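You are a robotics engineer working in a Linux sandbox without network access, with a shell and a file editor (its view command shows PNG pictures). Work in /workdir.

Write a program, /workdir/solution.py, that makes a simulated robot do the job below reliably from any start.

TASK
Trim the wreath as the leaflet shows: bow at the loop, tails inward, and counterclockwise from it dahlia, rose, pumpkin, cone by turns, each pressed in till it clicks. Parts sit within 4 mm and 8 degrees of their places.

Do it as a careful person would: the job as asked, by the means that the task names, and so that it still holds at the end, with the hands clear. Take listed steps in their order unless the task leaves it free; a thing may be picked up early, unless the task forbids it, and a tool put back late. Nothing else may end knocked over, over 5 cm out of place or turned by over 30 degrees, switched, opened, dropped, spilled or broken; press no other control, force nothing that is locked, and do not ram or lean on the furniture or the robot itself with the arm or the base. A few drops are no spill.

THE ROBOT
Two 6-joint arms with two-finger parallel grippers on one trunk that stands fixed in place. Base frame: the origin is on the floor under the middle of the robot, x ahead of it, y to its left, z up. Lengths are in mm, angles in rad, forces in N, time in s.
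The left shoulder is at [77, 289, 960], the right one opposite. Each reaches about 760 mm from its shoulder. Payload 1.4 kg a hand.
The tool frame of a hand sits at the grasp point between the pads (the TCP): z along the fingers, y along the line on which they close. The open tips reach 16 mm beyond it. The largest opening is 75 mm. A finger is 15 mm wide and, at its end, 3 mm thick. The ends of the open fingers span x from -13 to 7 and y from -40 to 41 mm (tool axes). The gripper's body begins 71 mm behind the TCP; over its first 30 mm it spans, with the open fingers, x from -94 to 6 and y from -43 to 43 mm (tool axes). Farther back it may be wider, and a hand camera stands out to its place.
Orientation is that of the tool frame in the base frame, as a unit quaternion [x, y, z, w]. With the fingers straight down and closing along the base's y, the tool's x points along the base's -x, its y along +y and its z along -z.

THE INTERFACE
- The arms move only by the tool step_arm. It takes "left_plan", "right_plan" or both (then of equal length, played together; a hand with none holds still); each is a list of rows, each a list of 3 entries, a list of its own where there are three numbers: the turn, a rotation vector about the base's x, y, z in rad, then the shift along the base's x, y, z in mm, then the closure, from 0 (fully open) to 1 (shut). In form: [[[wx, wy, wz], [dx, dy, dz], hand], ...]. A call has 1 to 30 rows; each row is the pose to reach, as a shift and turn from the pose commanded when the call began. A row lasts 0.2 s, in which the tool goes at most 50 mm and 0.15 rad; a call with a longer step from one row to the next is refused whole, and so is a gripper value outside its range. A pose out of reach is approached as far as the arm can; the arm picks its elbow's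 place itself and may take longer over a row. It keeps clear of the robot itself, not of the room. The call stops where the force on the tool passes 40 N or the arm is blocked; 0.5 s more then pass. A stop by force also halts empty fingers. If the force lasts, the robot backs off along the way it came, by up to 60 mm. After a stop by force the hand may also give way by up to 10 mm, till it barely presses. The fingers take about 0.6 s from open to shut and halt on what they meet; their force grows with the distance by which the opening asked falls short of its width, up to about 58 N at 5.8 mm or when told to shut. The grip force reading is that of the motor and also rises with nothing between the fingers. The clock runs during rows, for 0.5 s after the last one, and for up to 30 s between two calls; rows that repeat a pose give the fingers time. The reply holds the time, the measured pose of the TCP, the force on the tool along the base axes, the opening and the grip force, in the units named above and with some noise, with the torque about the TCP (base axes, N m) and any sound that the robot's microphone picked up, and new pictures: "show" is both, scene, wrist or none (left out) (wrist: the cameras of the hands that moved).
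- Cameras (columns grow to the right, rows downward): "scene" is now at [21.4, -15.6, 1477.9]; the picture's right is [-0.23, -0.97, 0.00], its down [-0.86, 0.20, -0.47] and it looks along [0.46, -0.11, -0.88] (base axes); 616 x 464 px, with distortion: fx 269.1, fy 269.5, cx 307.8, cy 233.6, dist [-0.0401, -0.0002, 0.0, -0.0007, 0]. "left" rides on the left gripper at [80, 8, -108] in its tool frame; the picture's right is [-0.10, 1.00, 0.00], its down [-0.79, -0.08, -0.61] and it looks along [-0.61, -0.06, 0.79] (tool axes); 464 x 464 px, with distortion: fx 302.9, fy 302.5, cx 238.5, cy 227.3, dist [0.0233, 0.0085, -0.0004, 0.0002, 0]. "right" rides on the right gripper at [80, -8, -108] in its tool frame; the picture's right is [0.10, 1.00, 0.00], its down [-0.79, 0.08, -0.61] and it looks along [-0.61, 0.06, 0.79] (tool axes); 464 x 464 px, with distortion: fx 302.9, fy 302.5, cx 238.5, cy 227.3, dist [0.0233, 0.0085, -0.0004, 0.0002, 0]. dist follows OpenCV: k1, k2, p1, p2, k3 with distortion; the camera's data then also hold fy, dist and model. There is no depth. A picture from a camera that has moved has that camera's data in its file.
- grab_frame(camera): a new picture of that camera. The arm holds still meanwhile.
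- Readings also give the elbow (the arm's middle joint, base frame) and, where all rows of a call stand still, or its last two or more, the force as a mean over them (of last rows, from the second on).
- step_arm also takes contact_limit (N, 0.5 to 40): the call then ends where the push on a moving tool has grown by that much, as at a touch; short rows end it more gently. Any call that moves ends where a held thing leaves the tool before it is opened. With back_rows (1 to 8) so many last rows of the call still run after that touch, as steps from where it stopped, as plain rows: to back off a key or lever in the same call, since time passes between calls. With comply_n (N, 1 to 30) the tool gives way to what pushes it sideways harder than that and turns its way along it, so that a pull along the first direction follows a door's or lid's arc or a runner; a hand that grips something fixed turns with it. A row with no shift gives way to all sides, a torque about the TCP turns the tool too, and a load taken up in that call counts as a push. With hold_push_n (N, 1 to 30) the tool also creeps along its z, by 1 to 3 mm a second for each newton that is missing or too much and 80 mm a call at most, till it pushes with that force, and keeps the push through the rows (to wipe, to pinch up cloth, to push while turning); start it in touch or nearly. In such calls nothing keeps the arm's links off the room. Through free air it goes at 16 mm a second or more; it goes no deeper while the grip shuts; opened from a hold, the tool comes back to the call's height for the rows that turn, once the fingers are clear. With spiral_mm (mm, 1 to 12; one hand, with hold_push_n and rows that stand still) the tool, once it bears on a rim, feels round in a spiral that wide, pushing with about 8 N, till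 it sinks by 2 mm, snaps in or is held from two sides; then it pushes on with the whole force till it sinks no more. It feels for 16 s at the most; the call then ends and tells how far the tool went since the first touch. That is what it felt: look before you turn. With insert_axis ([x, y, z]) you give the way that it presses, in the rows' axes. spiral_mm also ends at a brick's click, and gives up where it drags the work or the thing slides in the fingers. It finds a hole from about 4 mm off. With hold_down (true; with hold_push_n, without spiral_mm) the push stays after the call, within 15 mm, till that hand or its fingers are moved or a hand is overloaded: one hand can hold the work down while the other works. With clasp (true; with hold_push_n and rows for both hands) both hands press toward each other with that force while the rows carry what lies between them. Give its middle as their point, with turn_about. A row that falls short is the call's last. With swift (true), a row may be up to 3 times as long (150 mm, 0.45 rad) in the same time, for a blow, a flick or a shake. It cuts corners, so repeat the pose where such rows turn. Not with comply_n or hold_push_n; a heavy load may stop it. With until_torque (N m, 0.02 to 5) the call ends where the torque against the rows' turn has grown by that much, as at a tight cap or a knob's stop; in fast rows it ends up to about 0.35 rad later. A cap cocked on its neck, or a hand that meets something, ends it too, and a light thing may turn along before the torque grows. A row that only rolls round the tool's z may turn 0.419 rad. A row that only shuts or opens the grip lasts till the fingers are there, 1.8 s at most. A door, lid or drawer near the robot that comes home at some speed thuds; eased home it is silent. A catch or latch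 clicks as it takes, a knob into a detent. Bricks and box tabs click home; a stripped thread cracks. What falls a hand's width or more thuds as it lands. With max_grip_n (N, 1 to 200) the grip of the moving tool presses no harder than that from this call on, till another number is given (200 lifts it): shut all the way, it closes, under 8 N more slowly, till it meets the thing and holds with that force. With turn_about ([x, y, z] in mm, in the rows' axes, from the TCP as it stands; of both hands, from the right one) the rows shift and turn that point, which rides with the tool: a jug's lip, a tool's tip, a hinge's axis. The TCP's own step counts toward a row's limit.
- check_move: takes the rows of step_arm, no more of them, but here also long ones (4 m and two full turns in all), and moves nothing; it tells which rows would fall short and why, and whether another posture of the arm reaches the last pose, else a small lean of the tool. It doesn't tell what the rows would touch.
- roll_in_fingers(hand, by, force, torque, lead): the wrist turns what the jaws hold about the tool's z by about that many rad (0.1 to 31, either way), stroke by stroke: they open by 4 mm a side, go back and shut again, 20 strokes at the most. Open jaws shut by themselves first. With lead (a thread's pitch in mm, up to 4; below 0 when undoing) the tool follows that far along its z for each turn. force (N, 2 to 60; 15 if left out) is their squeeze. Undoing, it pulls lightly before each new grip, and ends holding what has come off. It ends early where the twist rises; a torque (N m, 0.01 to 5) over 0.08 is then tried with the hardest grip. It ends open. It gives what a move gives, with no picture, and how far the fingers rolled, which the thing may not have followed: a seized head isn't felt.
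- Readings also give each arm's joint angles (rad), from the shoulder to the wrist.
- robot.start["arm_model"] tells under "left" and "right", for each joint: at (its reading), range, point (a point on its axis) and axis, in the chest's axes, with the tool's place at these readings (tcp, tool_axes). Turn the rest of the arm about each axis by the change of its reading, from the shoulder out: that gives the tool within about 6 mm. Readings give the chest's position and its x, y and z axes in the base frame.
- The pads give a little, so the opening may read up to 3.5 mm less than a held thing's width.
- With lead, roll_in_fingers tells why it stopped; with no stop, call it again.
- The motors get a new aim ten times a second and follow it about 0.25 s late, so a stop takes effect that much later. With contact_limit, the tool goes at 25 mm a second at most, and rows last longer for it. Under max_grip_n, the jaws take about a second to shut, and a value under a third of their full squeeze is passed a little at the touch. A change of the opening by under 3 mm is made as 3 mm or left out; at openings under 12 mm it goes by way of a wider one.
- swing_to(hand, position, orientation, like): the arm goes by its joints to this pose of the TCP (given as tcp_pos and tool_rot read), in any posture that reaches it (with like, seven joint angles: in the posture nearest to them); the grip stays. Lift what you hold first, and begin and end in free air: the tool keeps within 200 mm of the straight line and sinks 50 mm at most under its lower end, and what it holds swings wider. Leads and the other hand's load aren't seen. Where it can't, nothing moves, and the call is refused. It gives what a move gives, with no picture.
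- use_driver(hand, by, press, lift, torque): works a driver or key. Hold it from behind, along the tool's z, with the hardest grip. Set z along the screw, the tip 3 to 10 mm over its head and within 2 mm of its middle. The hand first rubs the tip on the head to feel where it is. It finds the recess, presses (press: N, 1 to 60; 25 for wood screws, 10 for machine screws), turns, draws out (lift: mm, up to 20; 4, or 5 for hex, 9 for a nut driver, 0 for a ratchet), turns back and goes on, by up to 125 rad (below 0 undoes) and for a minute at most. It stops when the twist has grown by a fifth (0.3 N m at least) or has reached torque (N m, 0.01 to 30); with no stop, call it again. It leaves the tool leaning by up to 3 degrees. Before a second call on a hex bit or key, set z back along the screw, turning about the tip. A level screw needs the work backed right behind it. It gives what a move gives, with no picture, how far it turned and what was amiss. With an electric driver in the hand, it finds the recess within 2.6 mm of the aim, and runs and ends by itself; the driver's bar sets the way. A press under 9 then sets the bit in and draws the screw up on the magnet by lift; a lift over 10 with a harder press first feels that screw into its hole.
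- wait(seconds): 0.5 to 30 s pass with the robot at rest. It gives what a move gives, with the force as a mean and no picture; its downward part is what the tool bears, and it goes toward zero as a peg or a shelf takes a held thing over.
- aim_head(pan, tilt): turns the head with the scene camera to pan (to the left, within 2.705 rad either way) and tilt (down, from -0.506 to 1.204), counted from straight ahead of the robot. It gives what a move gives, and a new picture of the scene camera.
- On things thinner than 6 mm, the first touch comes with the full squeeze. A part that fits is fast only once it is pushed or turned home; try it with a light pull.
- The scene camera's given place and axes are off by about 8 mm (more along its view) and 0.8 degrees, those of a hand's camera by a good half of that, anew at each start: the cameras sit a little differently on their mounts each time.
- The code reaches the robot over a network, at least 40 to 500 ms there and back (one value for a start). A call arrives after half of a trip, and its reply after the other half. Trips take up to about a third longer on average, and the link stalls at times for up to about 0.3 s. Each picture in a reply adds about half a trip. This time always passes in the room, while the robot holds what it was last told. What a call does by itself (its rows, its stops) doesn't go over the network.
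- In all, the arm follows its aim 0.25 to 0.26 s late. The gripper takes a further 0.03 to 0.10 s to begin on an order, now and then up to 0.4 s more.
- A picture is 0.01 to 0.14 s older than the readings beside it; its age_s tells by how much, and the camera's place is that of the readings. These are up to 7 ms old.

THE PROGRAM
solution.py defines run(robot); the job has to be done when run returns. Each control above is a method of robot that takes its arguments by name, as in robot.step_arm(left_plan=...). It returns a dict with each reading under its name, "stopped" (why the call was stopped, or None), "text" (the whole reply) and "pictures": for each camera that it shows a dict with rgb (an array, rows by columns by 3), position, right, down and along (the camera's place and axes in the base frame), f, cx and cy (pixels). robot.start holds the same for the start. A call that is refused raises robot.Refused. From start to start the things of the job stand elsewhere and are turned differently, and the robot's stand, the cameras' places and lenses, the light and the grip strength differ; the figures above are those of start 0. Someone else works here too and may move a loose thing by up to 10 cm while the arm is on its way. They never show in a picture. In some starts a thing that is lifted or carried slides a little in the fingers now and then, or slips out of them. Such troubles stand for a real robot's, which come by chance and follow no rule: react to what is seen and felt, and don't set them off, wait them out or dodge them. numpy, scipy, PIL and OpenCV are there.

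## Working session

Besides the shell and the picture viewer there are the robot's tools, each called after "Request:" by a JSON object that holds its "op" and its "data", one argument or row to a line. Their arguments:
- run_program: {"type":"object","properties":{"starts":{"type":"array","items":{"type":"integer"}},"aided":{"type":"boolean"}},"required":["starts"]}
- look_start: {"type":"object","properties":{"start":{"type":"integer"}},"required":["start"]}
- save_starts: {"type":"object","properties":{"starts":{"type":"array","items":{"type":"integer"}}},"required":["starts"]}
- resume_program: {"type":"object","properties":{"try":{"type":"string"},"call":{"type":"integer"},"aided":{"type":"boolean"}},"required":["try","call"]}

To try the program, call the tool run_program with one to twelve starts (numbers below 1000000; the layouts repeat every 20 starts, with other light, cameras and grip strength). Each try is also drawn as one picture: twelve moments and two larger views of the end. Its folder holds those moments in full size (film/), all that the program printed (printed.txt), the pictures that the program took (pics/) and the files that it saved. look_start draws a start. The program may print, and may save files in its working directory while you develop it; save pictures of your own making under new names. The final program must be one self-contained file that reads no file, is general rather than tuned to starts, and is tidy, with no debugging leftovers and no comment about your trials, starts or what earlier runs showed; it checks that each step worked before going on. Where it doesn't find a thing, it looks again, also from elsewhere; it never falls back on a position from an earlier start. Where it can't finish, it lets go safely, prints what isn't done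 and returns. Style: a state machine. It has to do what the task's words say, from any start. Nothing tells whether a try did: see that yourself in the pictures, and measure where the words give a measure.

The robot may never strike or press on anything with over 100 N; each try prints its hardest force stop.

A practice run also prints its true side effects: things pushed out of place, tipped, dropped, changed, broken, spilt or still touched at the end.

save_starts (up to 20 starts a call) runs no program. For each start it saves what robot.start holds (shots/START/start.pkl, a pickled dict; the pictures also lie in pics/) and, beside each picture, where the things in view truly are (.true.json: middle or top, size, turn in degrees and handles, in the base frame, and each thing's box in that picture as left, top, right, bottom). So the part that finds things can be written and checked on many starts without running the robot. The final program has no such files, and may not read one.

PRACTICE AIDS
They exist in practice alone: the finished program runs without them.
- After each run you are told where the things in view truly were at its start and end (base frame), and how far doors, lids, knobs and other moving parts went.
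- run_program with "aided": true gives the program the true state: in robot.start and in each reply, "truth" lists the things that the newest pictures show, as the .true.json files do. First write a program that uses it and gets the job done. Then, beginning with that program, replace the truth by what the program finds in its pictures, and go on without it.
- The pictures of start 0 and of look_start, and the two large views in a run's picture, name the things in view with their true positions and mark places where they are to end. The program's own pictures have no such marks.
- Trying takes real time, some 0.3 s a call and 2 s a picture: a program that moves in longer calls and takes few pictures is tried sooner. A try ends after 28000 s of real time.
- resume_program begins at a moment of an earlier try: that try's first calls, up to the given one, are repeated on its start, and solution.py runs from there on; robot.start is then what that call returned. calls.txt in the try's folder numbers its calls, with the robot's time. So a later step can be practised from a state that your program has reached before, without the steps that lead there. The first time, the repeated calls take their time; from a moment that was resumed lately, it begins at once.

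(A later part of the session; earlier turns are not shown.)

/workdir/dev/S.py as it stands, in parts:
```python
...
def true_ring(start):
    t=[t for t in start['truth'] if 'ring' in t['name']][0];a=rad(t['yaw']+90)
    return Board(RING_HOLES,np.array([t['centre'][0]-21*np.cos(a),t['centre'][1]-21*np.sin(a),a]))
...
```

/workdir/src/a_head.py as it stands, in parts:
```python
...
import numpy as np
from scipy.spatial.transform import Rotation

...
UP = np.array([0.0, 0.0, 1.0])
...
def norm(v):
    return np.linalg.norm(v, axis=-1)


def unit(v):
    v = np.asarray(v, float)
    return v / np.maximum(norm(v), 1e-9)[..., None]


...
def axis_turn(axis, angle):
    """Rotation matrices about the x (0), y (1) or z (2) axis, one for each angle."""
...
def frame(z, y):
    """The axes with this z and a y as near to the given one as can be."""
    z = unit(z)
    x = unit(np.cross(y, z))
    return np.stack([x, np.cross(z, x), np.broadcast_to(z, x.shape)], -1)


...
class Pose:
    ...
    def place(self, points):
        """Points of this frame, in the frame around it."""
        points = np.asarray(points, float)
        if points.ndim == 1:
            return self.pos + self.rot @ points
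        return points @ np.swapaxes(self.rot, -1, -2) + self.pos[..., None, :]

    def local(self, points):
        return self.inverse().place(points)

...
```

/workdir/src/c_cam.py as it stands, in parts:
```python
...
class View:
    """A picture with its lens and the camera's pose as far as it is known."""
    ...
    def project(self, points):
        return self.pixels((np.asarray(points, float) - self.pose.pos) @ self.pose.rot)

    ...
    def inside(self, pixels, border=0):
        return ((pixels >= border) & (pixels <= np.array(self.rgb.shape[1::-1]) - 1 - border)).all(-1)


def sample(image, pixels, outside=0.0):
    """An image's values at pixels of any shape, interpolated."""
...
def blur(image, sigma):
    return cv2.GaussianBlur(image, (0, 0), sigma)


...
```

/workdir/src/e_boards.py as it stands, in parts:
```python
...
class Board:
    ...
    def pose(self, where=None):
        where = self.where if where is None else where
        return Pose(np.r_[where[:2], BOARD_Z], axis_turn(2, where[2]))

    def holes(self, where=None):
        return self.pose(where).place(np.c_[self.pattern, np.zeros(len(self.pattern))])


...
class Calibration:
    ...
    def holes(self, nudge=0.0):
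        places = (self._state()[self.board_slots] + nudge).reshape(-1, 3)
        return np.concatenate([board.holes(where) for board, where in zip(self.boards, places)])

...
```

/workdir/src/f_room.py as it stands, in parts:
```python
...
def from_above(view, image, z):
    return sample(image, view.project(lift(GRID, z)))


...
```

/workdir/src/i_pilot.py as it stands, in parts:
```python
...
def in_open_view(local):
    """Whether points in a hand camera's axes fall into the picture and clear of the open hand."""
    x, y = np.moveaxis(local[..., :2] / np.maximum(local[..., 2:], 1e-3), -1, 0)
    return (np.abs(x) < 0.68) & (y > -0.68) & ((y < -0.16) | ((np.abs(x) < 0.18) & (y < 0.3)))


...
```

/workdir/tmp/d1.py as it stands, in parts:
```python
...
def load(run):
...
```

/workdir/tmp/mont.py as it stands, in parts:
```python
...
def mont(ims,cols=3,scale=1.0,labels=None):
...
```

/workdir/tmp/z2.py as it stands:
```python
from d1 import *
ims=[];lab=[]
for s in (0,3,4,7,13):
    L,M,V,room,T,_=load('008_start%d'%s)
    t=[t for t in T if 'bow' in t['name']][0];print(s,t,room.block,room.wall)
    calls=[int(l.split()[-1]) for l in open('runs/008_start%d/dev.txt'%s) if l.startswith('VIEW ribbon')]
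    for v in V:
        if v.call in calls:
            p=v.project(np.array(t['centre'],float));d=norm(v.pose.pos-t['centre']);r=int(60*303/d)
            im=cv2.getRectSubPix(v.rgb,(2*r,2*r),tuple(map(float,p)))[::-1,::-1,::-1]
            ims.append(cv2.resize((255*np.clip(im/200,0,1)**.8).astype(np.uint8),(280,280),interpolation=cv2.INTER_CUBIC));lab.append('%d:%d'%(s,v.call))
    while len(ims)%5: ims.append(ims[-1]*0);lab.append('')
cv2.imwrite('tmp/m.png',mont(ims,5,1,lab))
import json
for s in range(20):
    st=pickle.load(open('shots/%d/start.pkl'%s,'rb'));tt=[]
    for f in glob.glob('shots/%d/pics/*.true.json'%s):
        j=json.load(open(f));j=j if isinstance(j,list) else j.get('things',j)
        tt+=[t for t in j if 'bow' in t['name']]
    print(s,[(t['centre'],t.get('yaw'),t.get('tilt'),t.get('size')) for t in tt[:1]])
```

View /workdir/tmp/m.png

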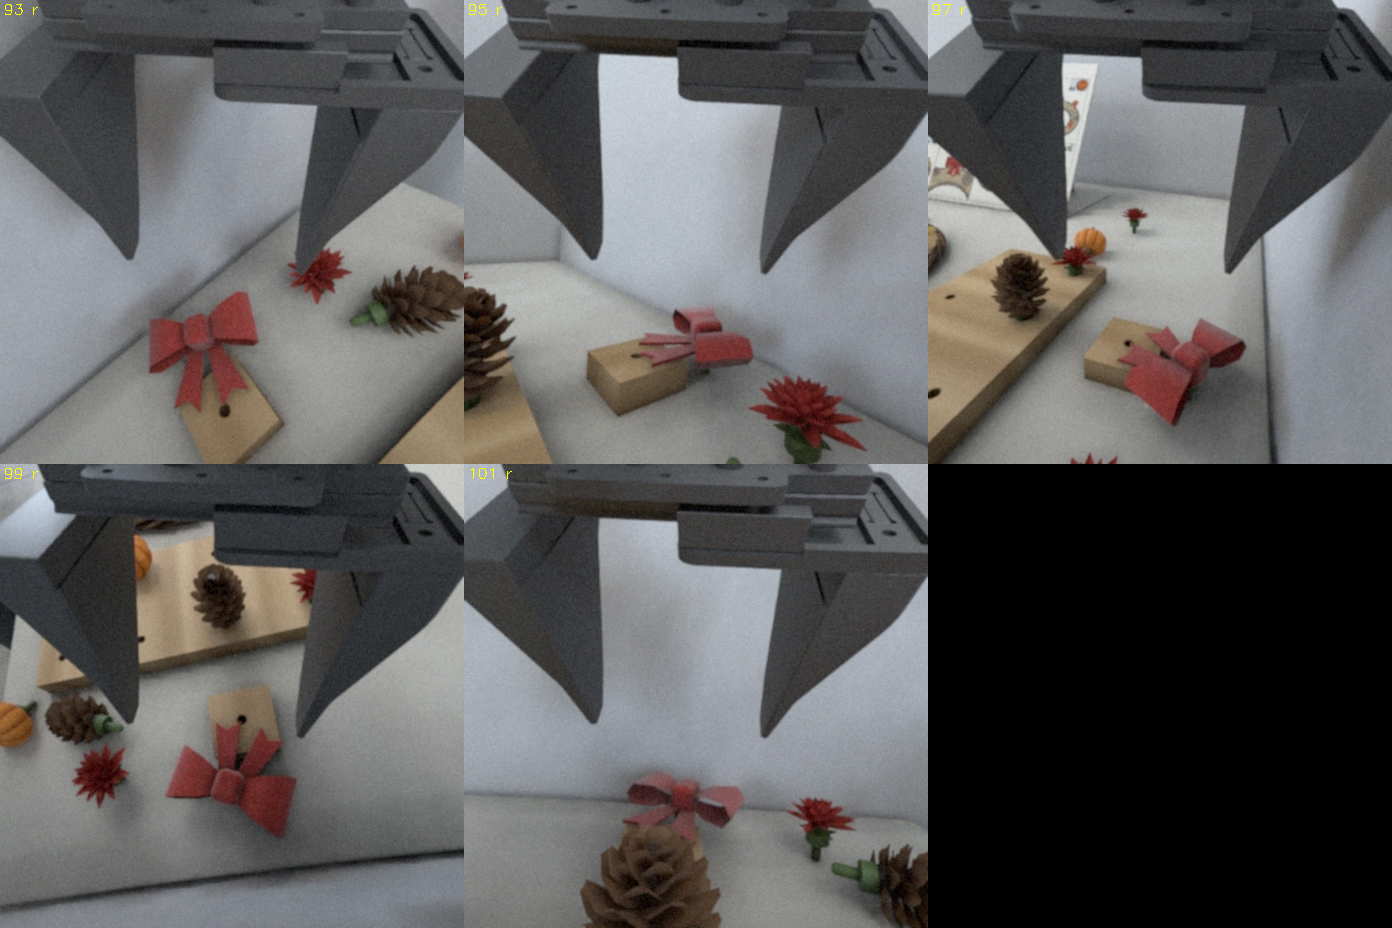

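```bash
cd /workdir; python3 tmp/z2.py
```

```text
Traceback (most recent call last):
  File "/workdir/tmp/z2.py", line 5, in <module>
    t=[t for t in T if 'bow' in t['name']][0];print(s,t,room.block,room.wall)
      ~~~~~~~~~~~~~~~~~~~~~~~~~~~~~~~~~~~~^^^
IndexError: list index out of range
```

View /workdir/tmp/m.png

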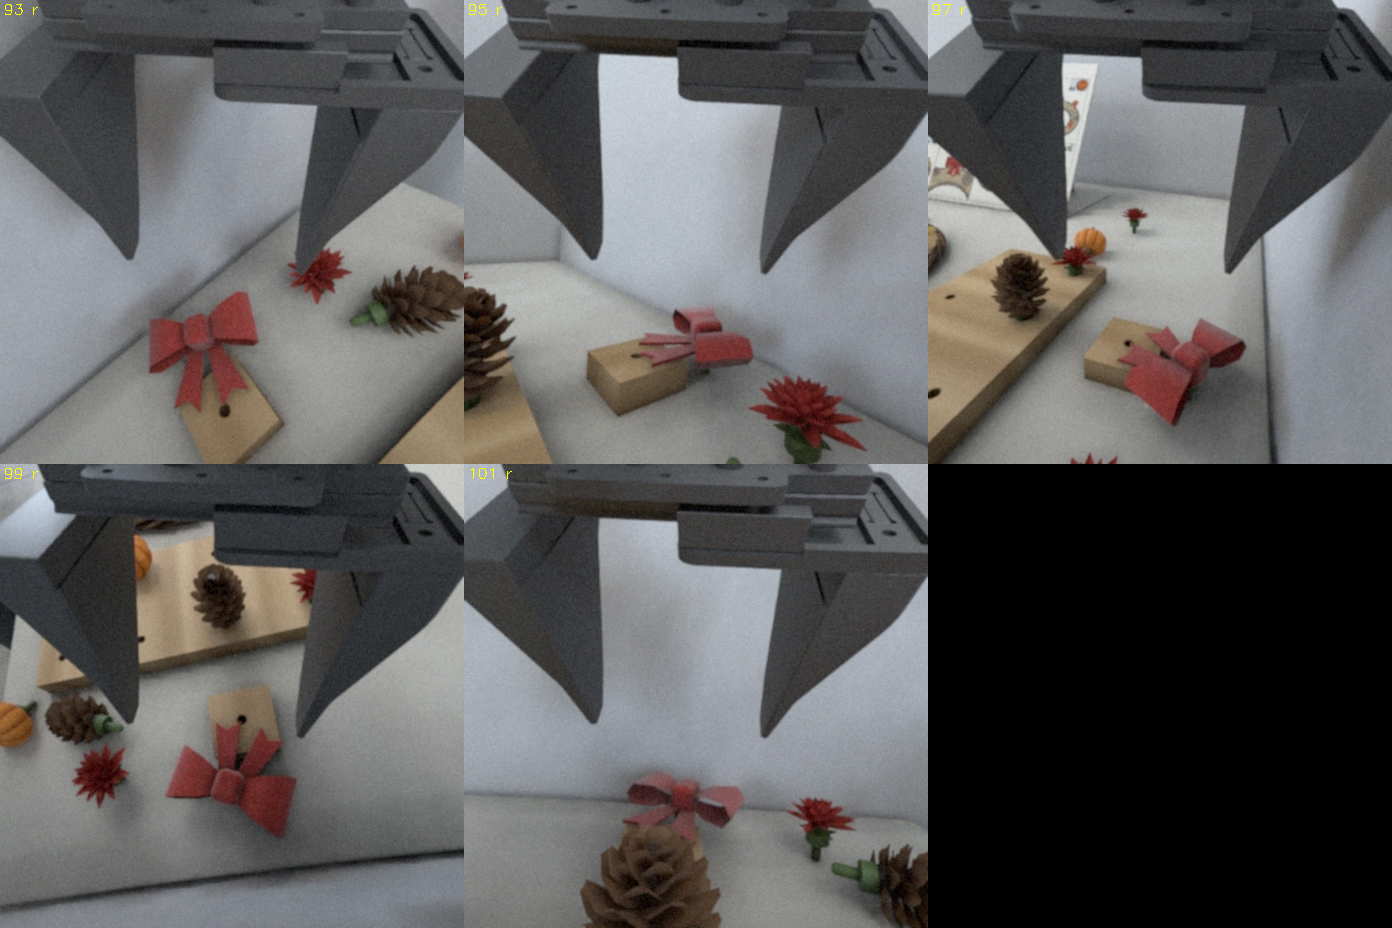

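```bash
cd /workdir; sed -i "s/for s in (0,3,4,7,13):/for s in (3,4,13):/" tmp/z2.py; grep -c "VIEW ribbon" runs/008_*/dev.txt; python3 tmp/z2.py
```

```text
runs/008_start0/dev.txt:0
runs/008_start13/dev.txt:0
runs/008_start3/dev.txt:5
runs/008_start4/dev.txt:5
runs/008_start7/dev.txt:0
3 {'name': 'ribbon bow', 'centre': [366.0, -425.0, 753.0], 'size': [84.0, 69.0, 42.0], 'yaw': -27.0, 'tilt': 25, 'foot_top_z': [720.0, 787.0]} [ 438. -382.    0.] -462.0
4 {'name': 'ribbon bow', 'centre': [476.0, -476.0, 760.0], 'size': [84.0, 69.0, 42.0], 'yaw': 154.0, 'tilt': 2, 'foot_top_z': [738.0, 783.0]} [ 504. -458.    0.] -568.0Traceback (most recent call last):
  File "/workdir/tmp/z2.py", line 5, in <module>
    t=[t for t in T if 'bow' in t['name']][0];print(s,t,room.block,room.wall)
      ~~~~~~~~~~~~~~~~~~~~~~~~~~~~~~~~~~~~^^^
IndexError: list index out of range
```

```bash
cd /workdir; cat > tmp/z2.py <<'E'
from d1 import *
ims=[];lab=[]
for s in range(20):
    st=pickle.load(open('shots/%d/start.pkl'%s,'rb'));best=None
    import json
    tt=[]
    for f in glob.glob('shots/%d/pics/*.true.json'%s):
        j=json.load(open(f));j=j if isinstance(j,list) else j.get('things',j)
        tt+=[t for t in j if 'bow' in t['name']]
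    print(s,[(t['centre'],t.get('yaw'),t.get('tilt')) for t in tt[:1]],end='; ')
    v=View('scene',st['pictures']['scene']);top=from_above(v,v.rgb,760.)[20:330,40:380][::-1,::-1,::-1]
    ims.append((255*np.clip(top/200,0,1)**.8).astype(np.uint8));lab.append(str(s))
cv2.imwrite('tmp/m.png',mont(ims,5,.85,lab))
E
python3 tmp/z2.py
```

```text
0 []; 1 [([378.0, -345.0, 760.0], -159.0, 2)]; 2 [([420.0, -341.0, 760.0], 106.0, 3)]; 3 [([366.0, -425.0, 753.0], -27.0, 25)]; 4 [([476.0, -476.0, 760.0], 154.0, 2)]; 5 [([628.0, -402.0, 753.0], 2.0, 25)]; 6 []; 7 []; 8 []; 9 [([580.0, -490.0, 760.0], -164.0, 3)]; 10 []; 11 []; 12 []; 13 []; 14 [([320.0, -402.0, 753.0], -6.0, 25)]; 15 []; 16 []; 17 []; 18 [([622.0, -361.0, 753.0], -150.0, 25)]; 19 []; 
```

View /workdir/tmp/m.png

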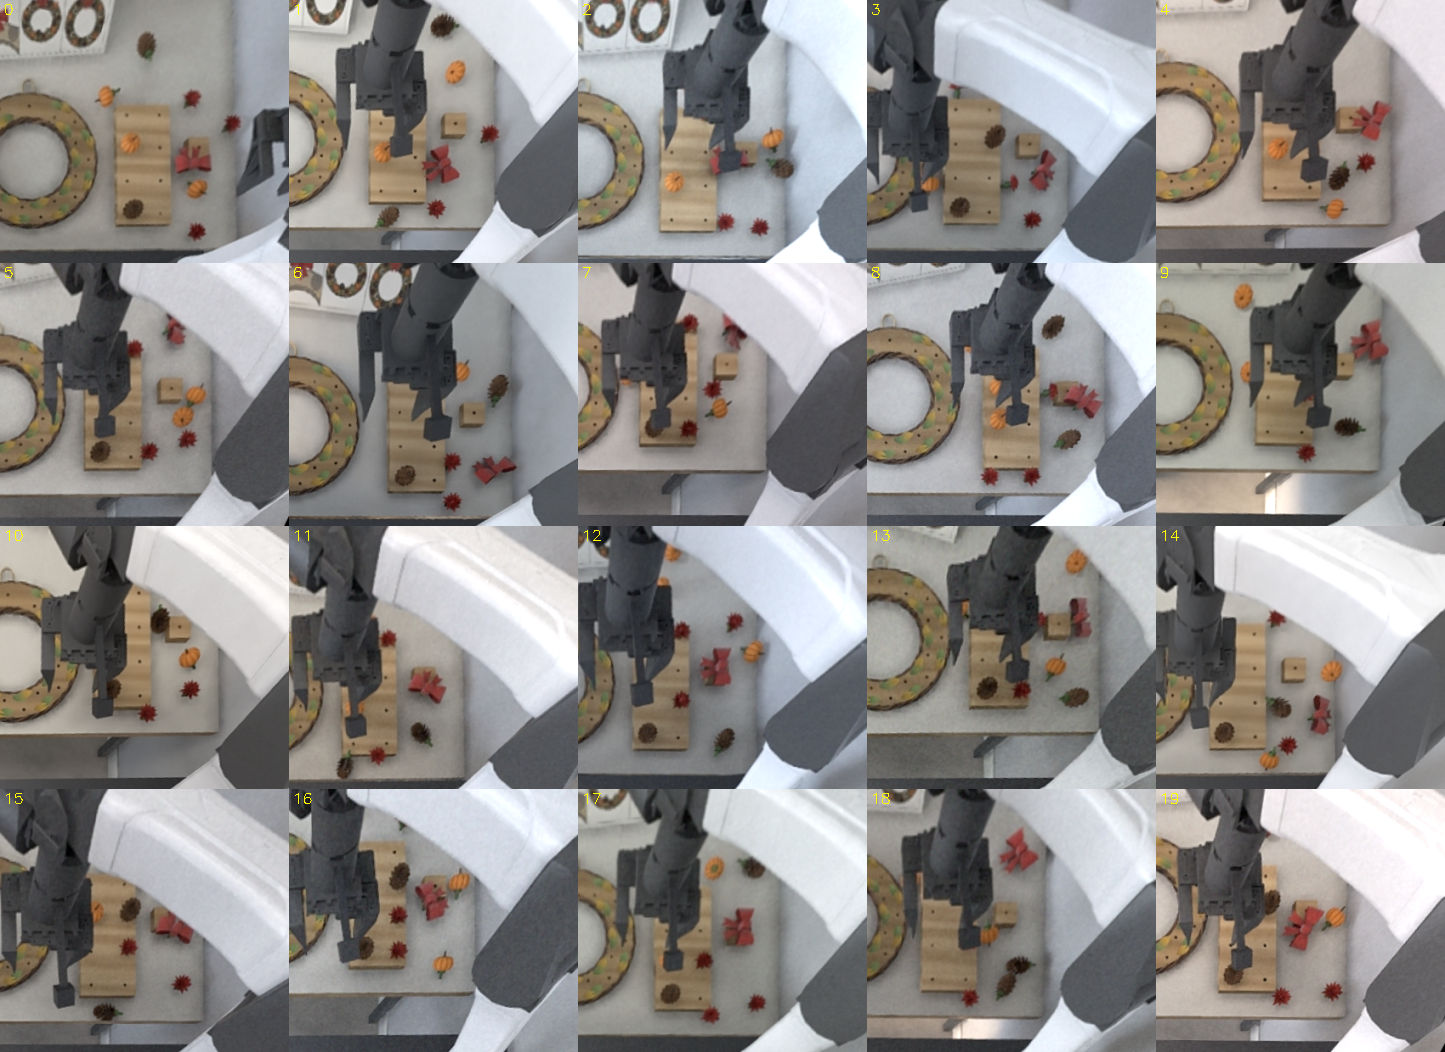

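```bash
cd /workdir; cat > tmp/z2.py <<'E'
from d1 import *
ims=[];lab=[]
for s in (3,4):
    L,M,V,room,T,_=load('008_start%d'%s)
    t=[t for t in T if 'bow' in t['name']][0]
    calls=[int(l.split()[-1]) for l in open('runs/008_start%d/dev.txt'%s) if l.startswith('VIEW ribbon')]
    for v in V:
        if v.call in calls:
            p=v.project(np.array(t['centre'],float));d=norm(v.pose.pos-t['centre']);r=int(55*303/d)
            im=cv2.getRectSubPix(v.rgb,(2*r,2*r),tuple(map(float,p)))[::-1,::-1,::-1]
            ims.append(cv2.resize((255*np.clip(im/170,0,1)**.8).astype(np.uint8),(360,360),interpolation=cv2.INTER_CUBIC));lab.append('%d:%d'%(s,v.call))
cv2.imwrite('tmp/m.png',mont(ims[:9]+ims[9:],4,1,lab))
E
python3 tmp/z2.py
```

```text
(no output)
```

View /workdir/tmp/m.png

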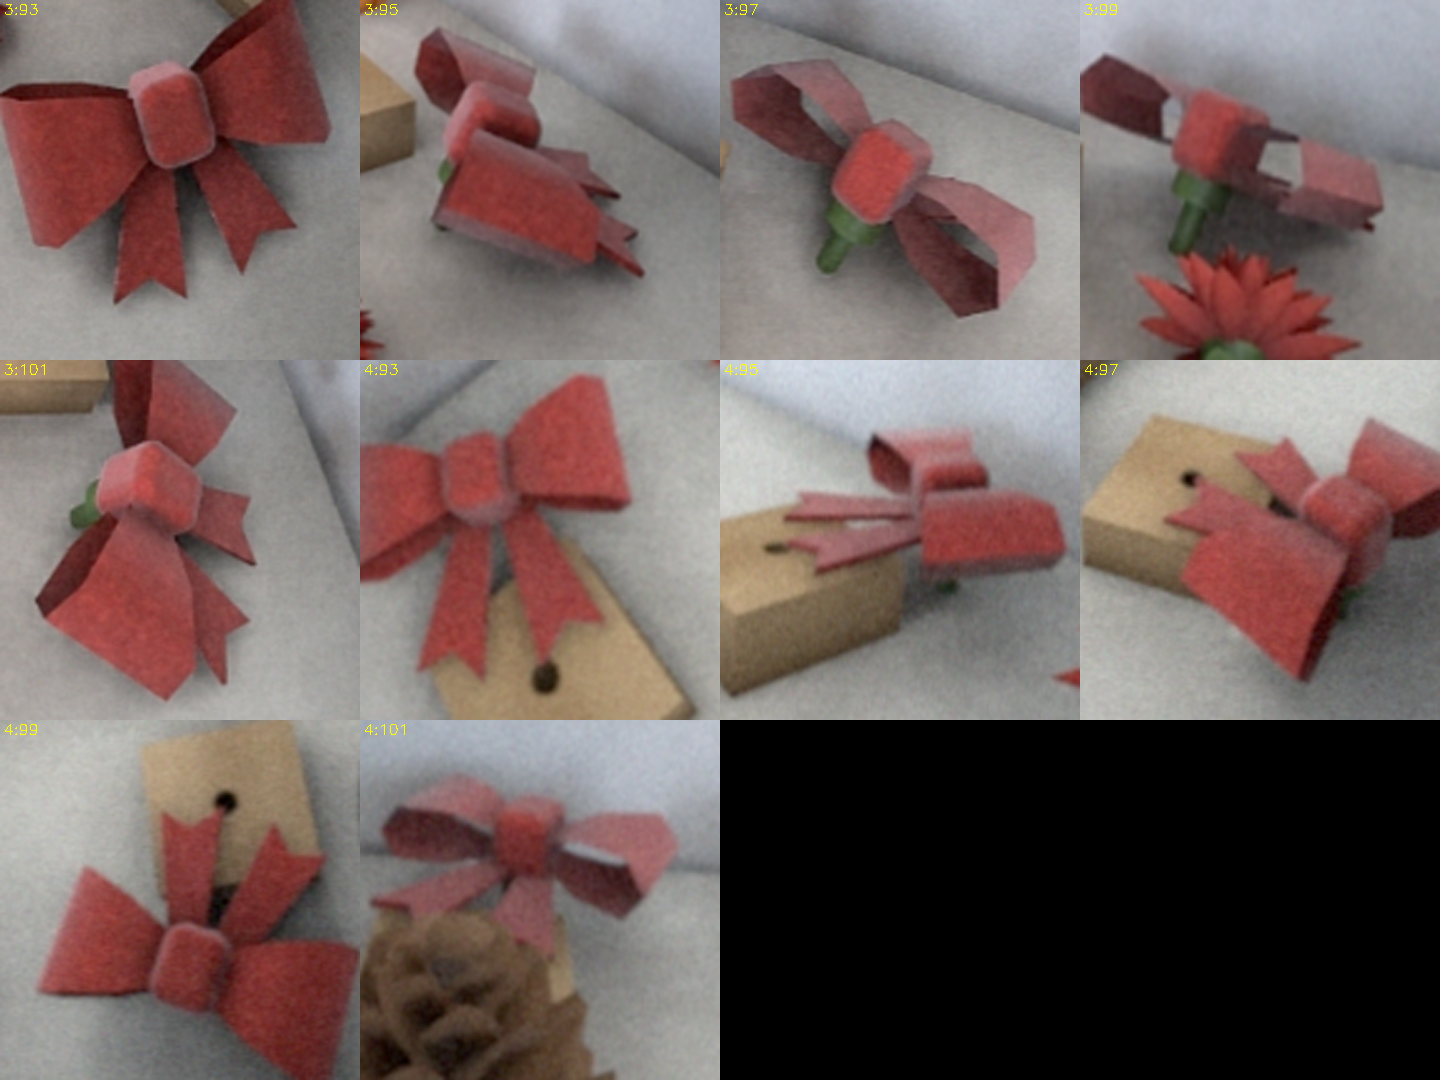

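```bash
cd /workdir; cat > tmp/c1.py <<'E'
from d1 import *
K={k.name:k for k in KINDS}
for s in (0,3,4,7,13):
    L,M,V,room,T,_=load('008_start%d'%s);d=np.r_[room.ring.where[:2]-true_ring(L[0][2]).where[:2],0]
    for cam in ('scene','left','right'):
        S={}
        def add(n,v,P,maxd=900):
            px=v.project(P);loc=v.pose.local(P);ok=v.inside(px,3)&((cam=='scene')|in_open_view(loc))&(norm(loc)<maxd)
            S.setdefault(n,[]).append(sample(blur(v.rgb.astype(np.float32),.7),px[ok]) if ok.any() else np.zeros((0,3)))
        rng=np.random.default_rng(0)
        for v in V:
            if v.camera!=cam or (cam=='scene' and v is not [u for u in V if u.camera=='scene'][1]) or (cam!='scene' and v.call<4): continue
            dd=0*d if cam=='scene' else d
            add('table',v,np.r_[room.ring.where[:2],740]+rng.uniform(-40,40,(30,3))*[1,1,0])
            for r in room.racks: add('wood',v,r.pose().place(rng.uniform(-1,1,(30,3))*[130,20,0]))
            add('ring',v,room.ring.holes()*1+rng.choice([-6,6],(17,3))*[1,1,0])
            for t in T:
                n=t['name'].split()[0];c=np.array(t['centre'],float)+dd
                if n=='ribbon': add('bow',v,c+[0,0,10]+rng.normal(0,2,(20,3)),260 if cam!='scene' else 2000);continue
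                if t.get('tilt',0)<3:
                    tip=c-UP*K[n].height/2;add(n,v,tip+UP*(K[n].waist+2)+rng.normal(0,3.5,(20,3)),260 if cam!='scene' else 2000)
                    if cam!='scene' and n in('rose','dahlia') and unit(v.pose.pos-c)[2]<.5: add('stem',v,tip+UP*16+rng.normal(0,1.5,(20,3)),220)
        S={n:np.log(np.vstack(a)+1) for n,a in S.items()};w=np.median(S['table'],0)
        print(s,cam[0],np.exp(w).round(),end=' ')
        for n in ('wood','ring','dahlia','bow','pumpkin','cone','rose','stem'):
            if n in S and len(S[n])>5:
                a=S[n]-w;f=np.c_[a[:,0]-a[:,1],a[:,2]-a[:,1],a[:,1]];print('%s %.2f %.2f %.1f'%(n[:3],*np.median(f,0)),end='|')
        print()
E
python3 tmp/c1.py
```

```text
0 s [132. 131. 124.] woo 0.18 -0.27 -0.3|rin 0.21 -0.31 -0.7|dah -0.01 0.04 -1.1|pum 0.50 -0.64 -0.6|con 0.32 -0.28 -1.4|ros 0.01 0.01 -0.3|
0 l [142. 144. 139.] woo 0.18 -0.27 -0.3|rin 0.20 -0.31 -0.6|dah 1.54 -0.07 -2.6|ros -0.01 0.02 -0.2|
0 r [160. 156. 148.] woo 0.17 -0.25 -0.3|rin 0.20 -0.29 -0.6|dah 1.47 -0.08 -2.6|pum 0.53 -0.71 -0.6|con 0.35 -0.29 -1.8|
3 s [152. 151. 150.] woo 0.17 -0.26 -0.4|rin 0.20 -0.30 -0.6|dah 1.17 -0.10 -2.1|bow -0.07 0.10 -1.0|con 0.32 -0.28 -1.6|ros 0.04 -0.06 -0.2|
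3 l [161. 155. 148.] woo 0.18 -0.29 -0.2|rin 0.21 -0.32 -0.6|dah 1.40 -0.27 -2.1|ros 0.04 -0.04 -0.1|
3 r [145. 137. 131.] woo 0.15 -0.24 -0.4|rin 0.19 -0.30 -0.5|dah 1.61 -0.10 -2.7|bow 0.89 0.03 -1.5|con 0.37 -0.31 -2.2|
4 s [165. 154. 145.] woo 0.18 -0.27 -0.3|rin 0.20 -0.31 -0.6|dah 0.18 -0.15 -1.0|bow 0.26 -0.14 -0.8|pum 0.51 -0.67 -0.5|con 0.31 -0.32 -1.5|ros -0.00 0.00 -0.2|
4 l [146. 137. 127.] woo 0.19 -0.28 -0.3|rin 0.21 -0.32 -0.5|dah 1.46 -0.12 -2.4|pum 0.54 -0.71 -0.8|con 0.46 -0.39 -2.3|ros 0.01 -0.00 -0.4|ste -0.32 -0.74 -2.0|
4 r [146. 147. 143.] woo 0.18 -0.26 -0.3|rin 0.20 -0.29 -0.5|dah 1.47 -0.07 -2.5|bow 0.74 0.02 -1.6|pum 0.54 -0.72 -0.8|con 0.38 -0.30 -2.3|
7 s [151. 145. 142.] woo 0.18 -0.26 -0.3|rin 0.20 -0.29 -0.6|dah 1.08 -0.09 -2.0|pum 0.55 -0.67 -0.5|con 0.33 -0.29 -1.5|ros 0.01 -0.00 -0.4|
7 l [137. 136. 132.] woo 0.19 -0.27 -0.3|rin 0.21 -0.31 -0.5|dah 1.51 -0.11 -2.6|pum 0.55 -0.69 -0.8|con 0.41 -0.36 -2.2|ros 0.01 -0.01 -0.4|
7 r [140. 138. 136.] woo 0.18 -0.25 -0.3|rin 0.20 -0.28 -0.5|dah 1.80 -0.10 -3.1|con 0.48 -0.34 -2.8|
13 s [125. 125. 119.] woo 0.18 -0.27 -0.3|rin 0.20 -0.30 -0.6|dah 0.88 -0.28 -1.9|con 0.34 -0.36 -1.5|ros 0.02 -0.03 -0.2|
13 l [133. 129. 119.] woo 0.19 -0.28 -0.3|rin 0.21 -0.32 -0.5|dah 1.59 -0.16 -2.6|ros 0.02 -0.03 -0.3|
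13 r [134. 131. 120.] woo 0.18 -0.26 -0.3|rin 0.20 -0.30 -0.6|dah 1.57 -0.18 -2.7|con 0.33 -0.32 -2.1|
```

```bash
cd /workdir; cat > tmp/z3.py <<'E'
from d1 import *
ims=[];lab=[]
for s in (0,3,4,7,13):
    L,M,V,room,T,_=load('008_start%d'%s)
    v=[u for u in V if u.camera=='scene'][1]
    im=v.rgb[130:300,100:290][...,::-1]
    ims.append(cv2.resize((255*np.clip(im/190,0,1)).astype(np.uint8),None,fx=2.5,fy=2.5,interpolation=cv2.INTER_CUBIC));lab.append('%d'%(s))
    print([(t['centre'],t.get('tilt')) for t in T if 'rose' in t['name']])
cv2.imwrite('tmp/m.png',mont(ims,3,1,lab))
E
python3 tmp/z3.py
```

```text
[([358.0, 236.0, 770.0], 0), ([518.0, 156.0, 770.0], 0), ([438.0, 156.0, 770.0], 0), ([358.0, 156.0, 770.0], 0)]
[([317.0, 412.0, 751.0], 68), ([427.0, 416.0, 764.0], 0), ([438.0, 256.0, 770.0], 0), ([358.0, 256.0, 770.0], 0)]
[([292.0, 362.0, 764.0], 0), ([581.0, 359.0, 764.0], 0), ([642.0, 252.0, 764.0], 0), ([408.0, 206.0, 770.0], 0)]
[([496.0, 464.0, 764.0], 0), ([737.0, 446.0, 764.0], 0), ([538.0, 306.0, 770.0], 0), ([458.0, 306.0, 770.0], 0)]
[([336.0, 280.0, 764.0], 0), ([666.0, 194.0, 764.0], 0), ([746.0, 263.0, 764.0], 0), ([458.0, 206.0, 770.0], 0)]
```

View /workdir/tmp/m.png

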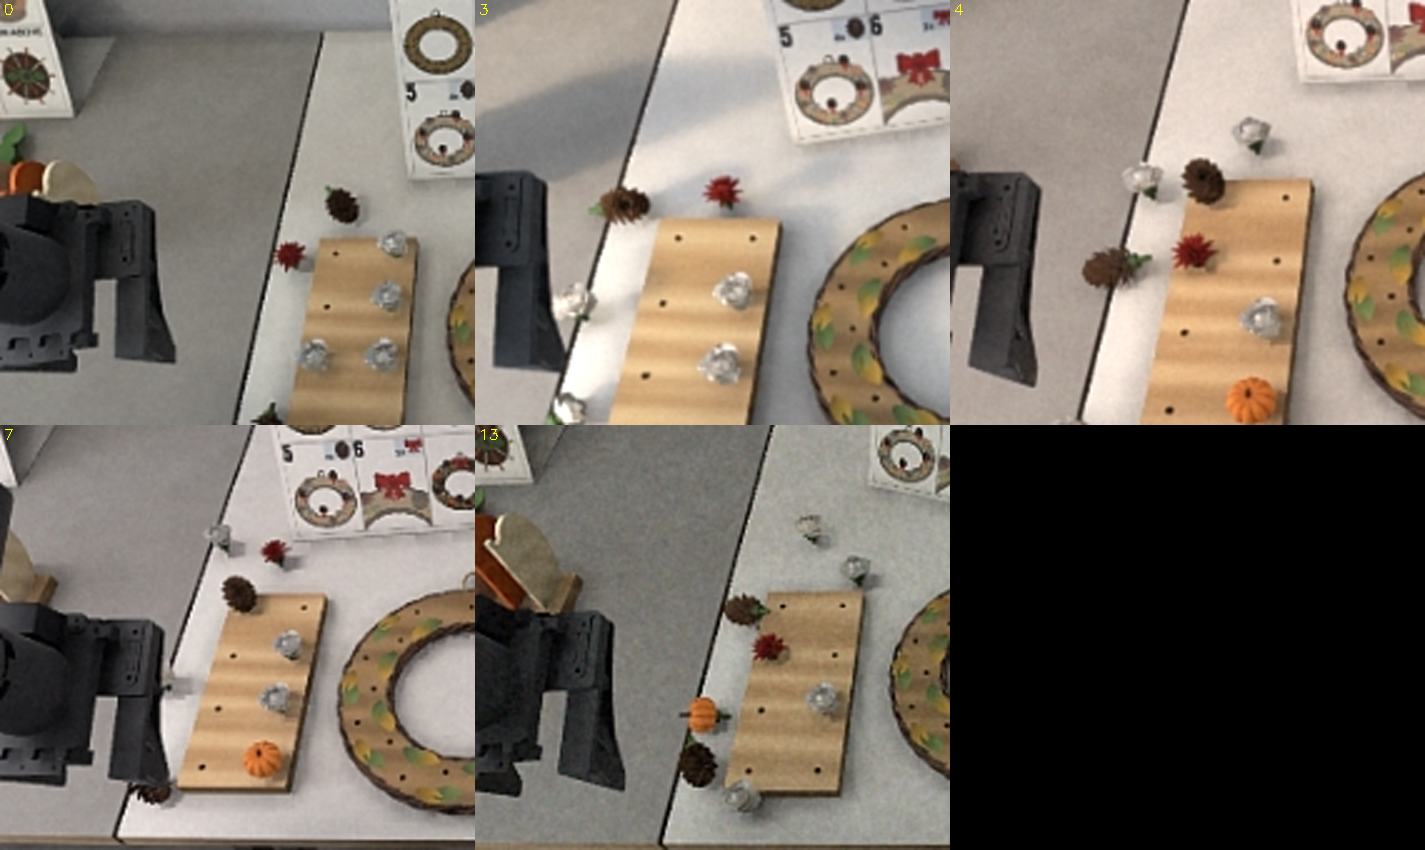

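```bash
cd /workdir
cat > src/g_parts.py <<'E'
# ---------------------------------------------------------------- the parts

PEG_LENGTH = 14.0


def turned(outline):
    """Corners of a round solid whose outline lists heights with their radii."""
    spokes = axis_turn(2, np.linspace(0, 2 * np.pi, 24, endpoint=False))[..., 0]
    return np.concatenate([radius * spokes + height * UP for height, radius in outline])


def mirrored(corners):
    return [np.array(corners, float) * [1, side, 1] for side in (1, -1)]


STEM = [turned([(0.0, 0.8), (0.9, 2.1), (3.0, 3.0), (PEG_LENGTH, 3.0)]), turned([(PEG_LENGTH, 7.5), (21.0, 7.5)])]


class Kind:
    """A sort of part: convex pieces with the origin at the peg's tip and z up the stem.

    The waist is the height at which the head is gripped, the width what the fingers then read,
    and rough tells how far the head's true edge strays from the pieces.
    """
    CELL, REACH = 1.5, 81.0

    def __init__(self, name, colour, head, waist, width, rough):
        self.name, self.colour, self.waist, self.width, self.rough = name, colour, waist, width, rough
        self.pieces = STEM + head
        self.corners = np.concatenate(self.pieces)
        self.round = len(head) == 1
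        steps = np.arange(-self.REACH, self.REACH, self.CELL)
        cells = np.stack(np.meshgrid(steps, steps, steps + waist, indexing="ij"), -1)
        solid = np.zeros(cells.shape[:3], bool)
        for piece in self.pieces:
            near = ((cells > piece.min(0) - 1) & (cells < piece.max(0) + 1)).all(-1)
            planes = np.unique(ConvexHull(piece).equations.round(4), axis=0)
            solid[near] |= (cells[near] @ planes[:, :3].T + planes[:, 3]).max(1) < 0.4
        outside, inside = ndimage.distance_transform_edt(~solid), ndimage.distance_transform_edt(solid)
        self.distances = (self.CELL * np.where(solid, 0.5 - inside, outside - 0.5)).astype(np.float32)

    def distance(self, local):
        index = np.moveaxis((local - self.waist * UP + self.REACH) / self.CELL, -1, 0)
        return ndimage.map_coordinates(self.distances, index, order=1, mode="nearest")

    def spheres(self):
        """Centres and radii of spheres that fill the part."""
        spheres = [(0, 0, 3, 4), (0, 0, 10, 4), (0, 0, 17, 9)]
        for piece in self.pieces[2:]:
            middle = (piece.min(0) + piece.max(0)) / 2
            spheres.append((*middle, np.percentile(norm(piece - middle), 80)))
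        return np.array(spheres)[:, :3], np.array(spheres)[:, 3]


DAHLIA = Kind("dahlia", "red", [turned([(25, 8), (27, 20), (32, 21), (38, 15), (42, 6)])], 30.0, 46.0, 2.5)
ROSE = Kind("rose", "pale", [turned([(26, 7), (28, 12), (32, 17), (39, 20), (44, 15), (47, 8)])], 37.0, 38.0, 2.5)
PUMPKIN = Kind("pumpkin", "orange", [turned([(20, 9), (21.5, 14), (24, 18), (29, 21), (35, 22), (41, 20.5), (46, 16.5),
                                             (49, 10)])], 35.0, 41.0, 0.8)
CONE = Kind("cone", "brown", [turned([(21, 9), (27, 16), (36, 19.5), (48, 19), (58, 15), (66, 9), (70, 3)])],
            42.0, 41.0, 2.0)
KNOT = np.array([(x, y, z) for inset, heights in ((0, (24, 39)), (3, (21, 42))) for z in heights
                 for a, b in ((11 - inset, 6 - inset), (8 - inset, 9 - inset)) for x in (a, -a) for y in (b, -b)], float)
LOOPS = mirrored([(x + s * w, y, z) for x, y, w, low, high in ((0, 8, 7, 29, 35), (1, 30, 17, 23, 40), (2, 38, 19, 24, 39),
                                                               (2, 42, 19, 29, 34)) for s in (1, -1) for z in (low, high)])
TAILS = mirrored([(x, y, z + s) for x, y, z in ((-9, 0, 27), (-7, 8, 27), (-42, 23, 24), (-47, 9, 24)) for s in (0, 1)])
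BOW = Kind("bow", "red", [KNOT] + LOOPS + TAILS, 33.0, 22.0, 0.8)
KINDS = [DAHLIA, ROSE, PUMPKIN, CONE, BOW]


@dataclass(eq=False)
class Part:
    """A part and its pose, on the table or in a hand's frame."""
    kind: Kind
    pose: Pose

    @property
    def middle(self):
        return self.pose.place(self.kind.waist * UP)

    @property
    def axis(self):
        return self.pose.rot[:, 2]

    def distance(self, points):
        return self.kind.distance((points - self.pose.pos) @ self.pose.rot)

    def seen_from(self, pose):
        """The same part, given in the frame around this pose."""
        return Part(self.kind, pose @ self.pose)
E
sed -i 's/^from scipy.spatial.transform import Rotation/from scipy import ndimage\nfrom scipy.spatial import ConvexHull\nfrom scipy.spatial.transform import Rotation/' src/a_head.py
cat > src/j_sight.py <<'E'
# ---------------------------------------------------------------- seeing parts

def soft(value, width):
    return np.clip(0.5 + value / width, 0, 1)


def colour_maps(rgb, white):
    """How surely each pixel has each of the parts' colours; one half where the dark hands may hide it."""
    red, green, blue = np.moveaxis(blur(rgb.astype(np.float32) / np.float32(white), 0.8), 2, 0)
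    total = red + green + blue + 0.06
    hue = (green - blue) / np.maximum(red - blue, 0.02)
    strength = (red - blue) / (red + 0.02)
    chroma = (np.maximum.reduce([red, green, blue]) - np.minimum.reduce([red, green, blue])) / total
    warm = np.minimum(soft(hue - 0.16, 0.1), soft(0.6 - hue, 0.1))
    maps = {"green": soft((green - np.maximum(red, blue)) / total - 0.03, 0.05),
            "red": soft((red - green - 3 * np.maximum(green - blue, 0)) / total - 0.07, 0.08),
            "orange": np.minimum.reduce([warm, soft(strength - 0.54, 0.12), soft(red - 0.4, 0.1)]),
            "brown": np.minimum.reduce([warm, soft(strength - 0.2, 0.12), soft(0.44 - red, 0.16)]),
            "pale": np.minimum(soft(0.06 - chroma, 0.04), soft(green - 0.42, 0.1))}
    hidden = 0.5 * np.minimum(soft(0.06 - chroma, 0.03), soft(0.42 - green, 0.1))
    return {name: np.maximum(sure, hidden).astype(np.float32) for name, sure in maps.items()}
E
cat > tmp/c2.py <<'E'
from d1 import *
t=time.time()
def whites(V,room):
    W={}
    for cam in ('scene','left','right'):
        a=[]
        for v in V:
            if v.camera!=cam: continue
            P=np.r_[room.ring.where[:2],740]+np.random.default_rng(0).uniform(-40,40,(30,3))*[1,1,0];px=v.project(P);ok=v.inside(px,3)&((cam=='scene')|in_open_view(v.pose.local(P)))
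            if ok.any(): a.append(sample(v.rgb,px[ok]))
        W[cam]=np.median(np.vstack(a),0)
    return W
if __name__=='__main__':
  ims=[];lab=[]
  for s,cs in ((3,(45,69,93)),(4,(51,61,97)),(13,(47,63,75))):
    L,M,V,room,T,_=load('008_start%d'%s);W=whites(V,room)
    for v in V:
        if v.call in cs or (v.call-1 in cs and not any(u.call==v.call-1 for u in V)):
            m=colour_maps(v.rgb,W[v.camera]);im=np.zeros(v.rgb.shape)
            for n,c in (('green',(0,255,0)),('red',(0,0,255)),('orange',(0,160,255)),('brown',(255,0,255)),('pale',(90,90,90))): im+=np.clip(2*m[n]-1,0,1)[...,None]*c
            im[...,0]+=(np.abs(m['red']-.5)<.1)*120
            ims+=[up(v),im.clip(0,255).astype(np.uint8)[::-1,::-1].copy()];lab+=['%d:%d'%(s,v.call),'']
  cv2.imwrite('tmp/m.png',mont(ims,6,.55,lab))
E
time python3 tmp/c2.py
```

```text
real	0m15.720s
user	0m12.101s
sys	0m0.827s
```

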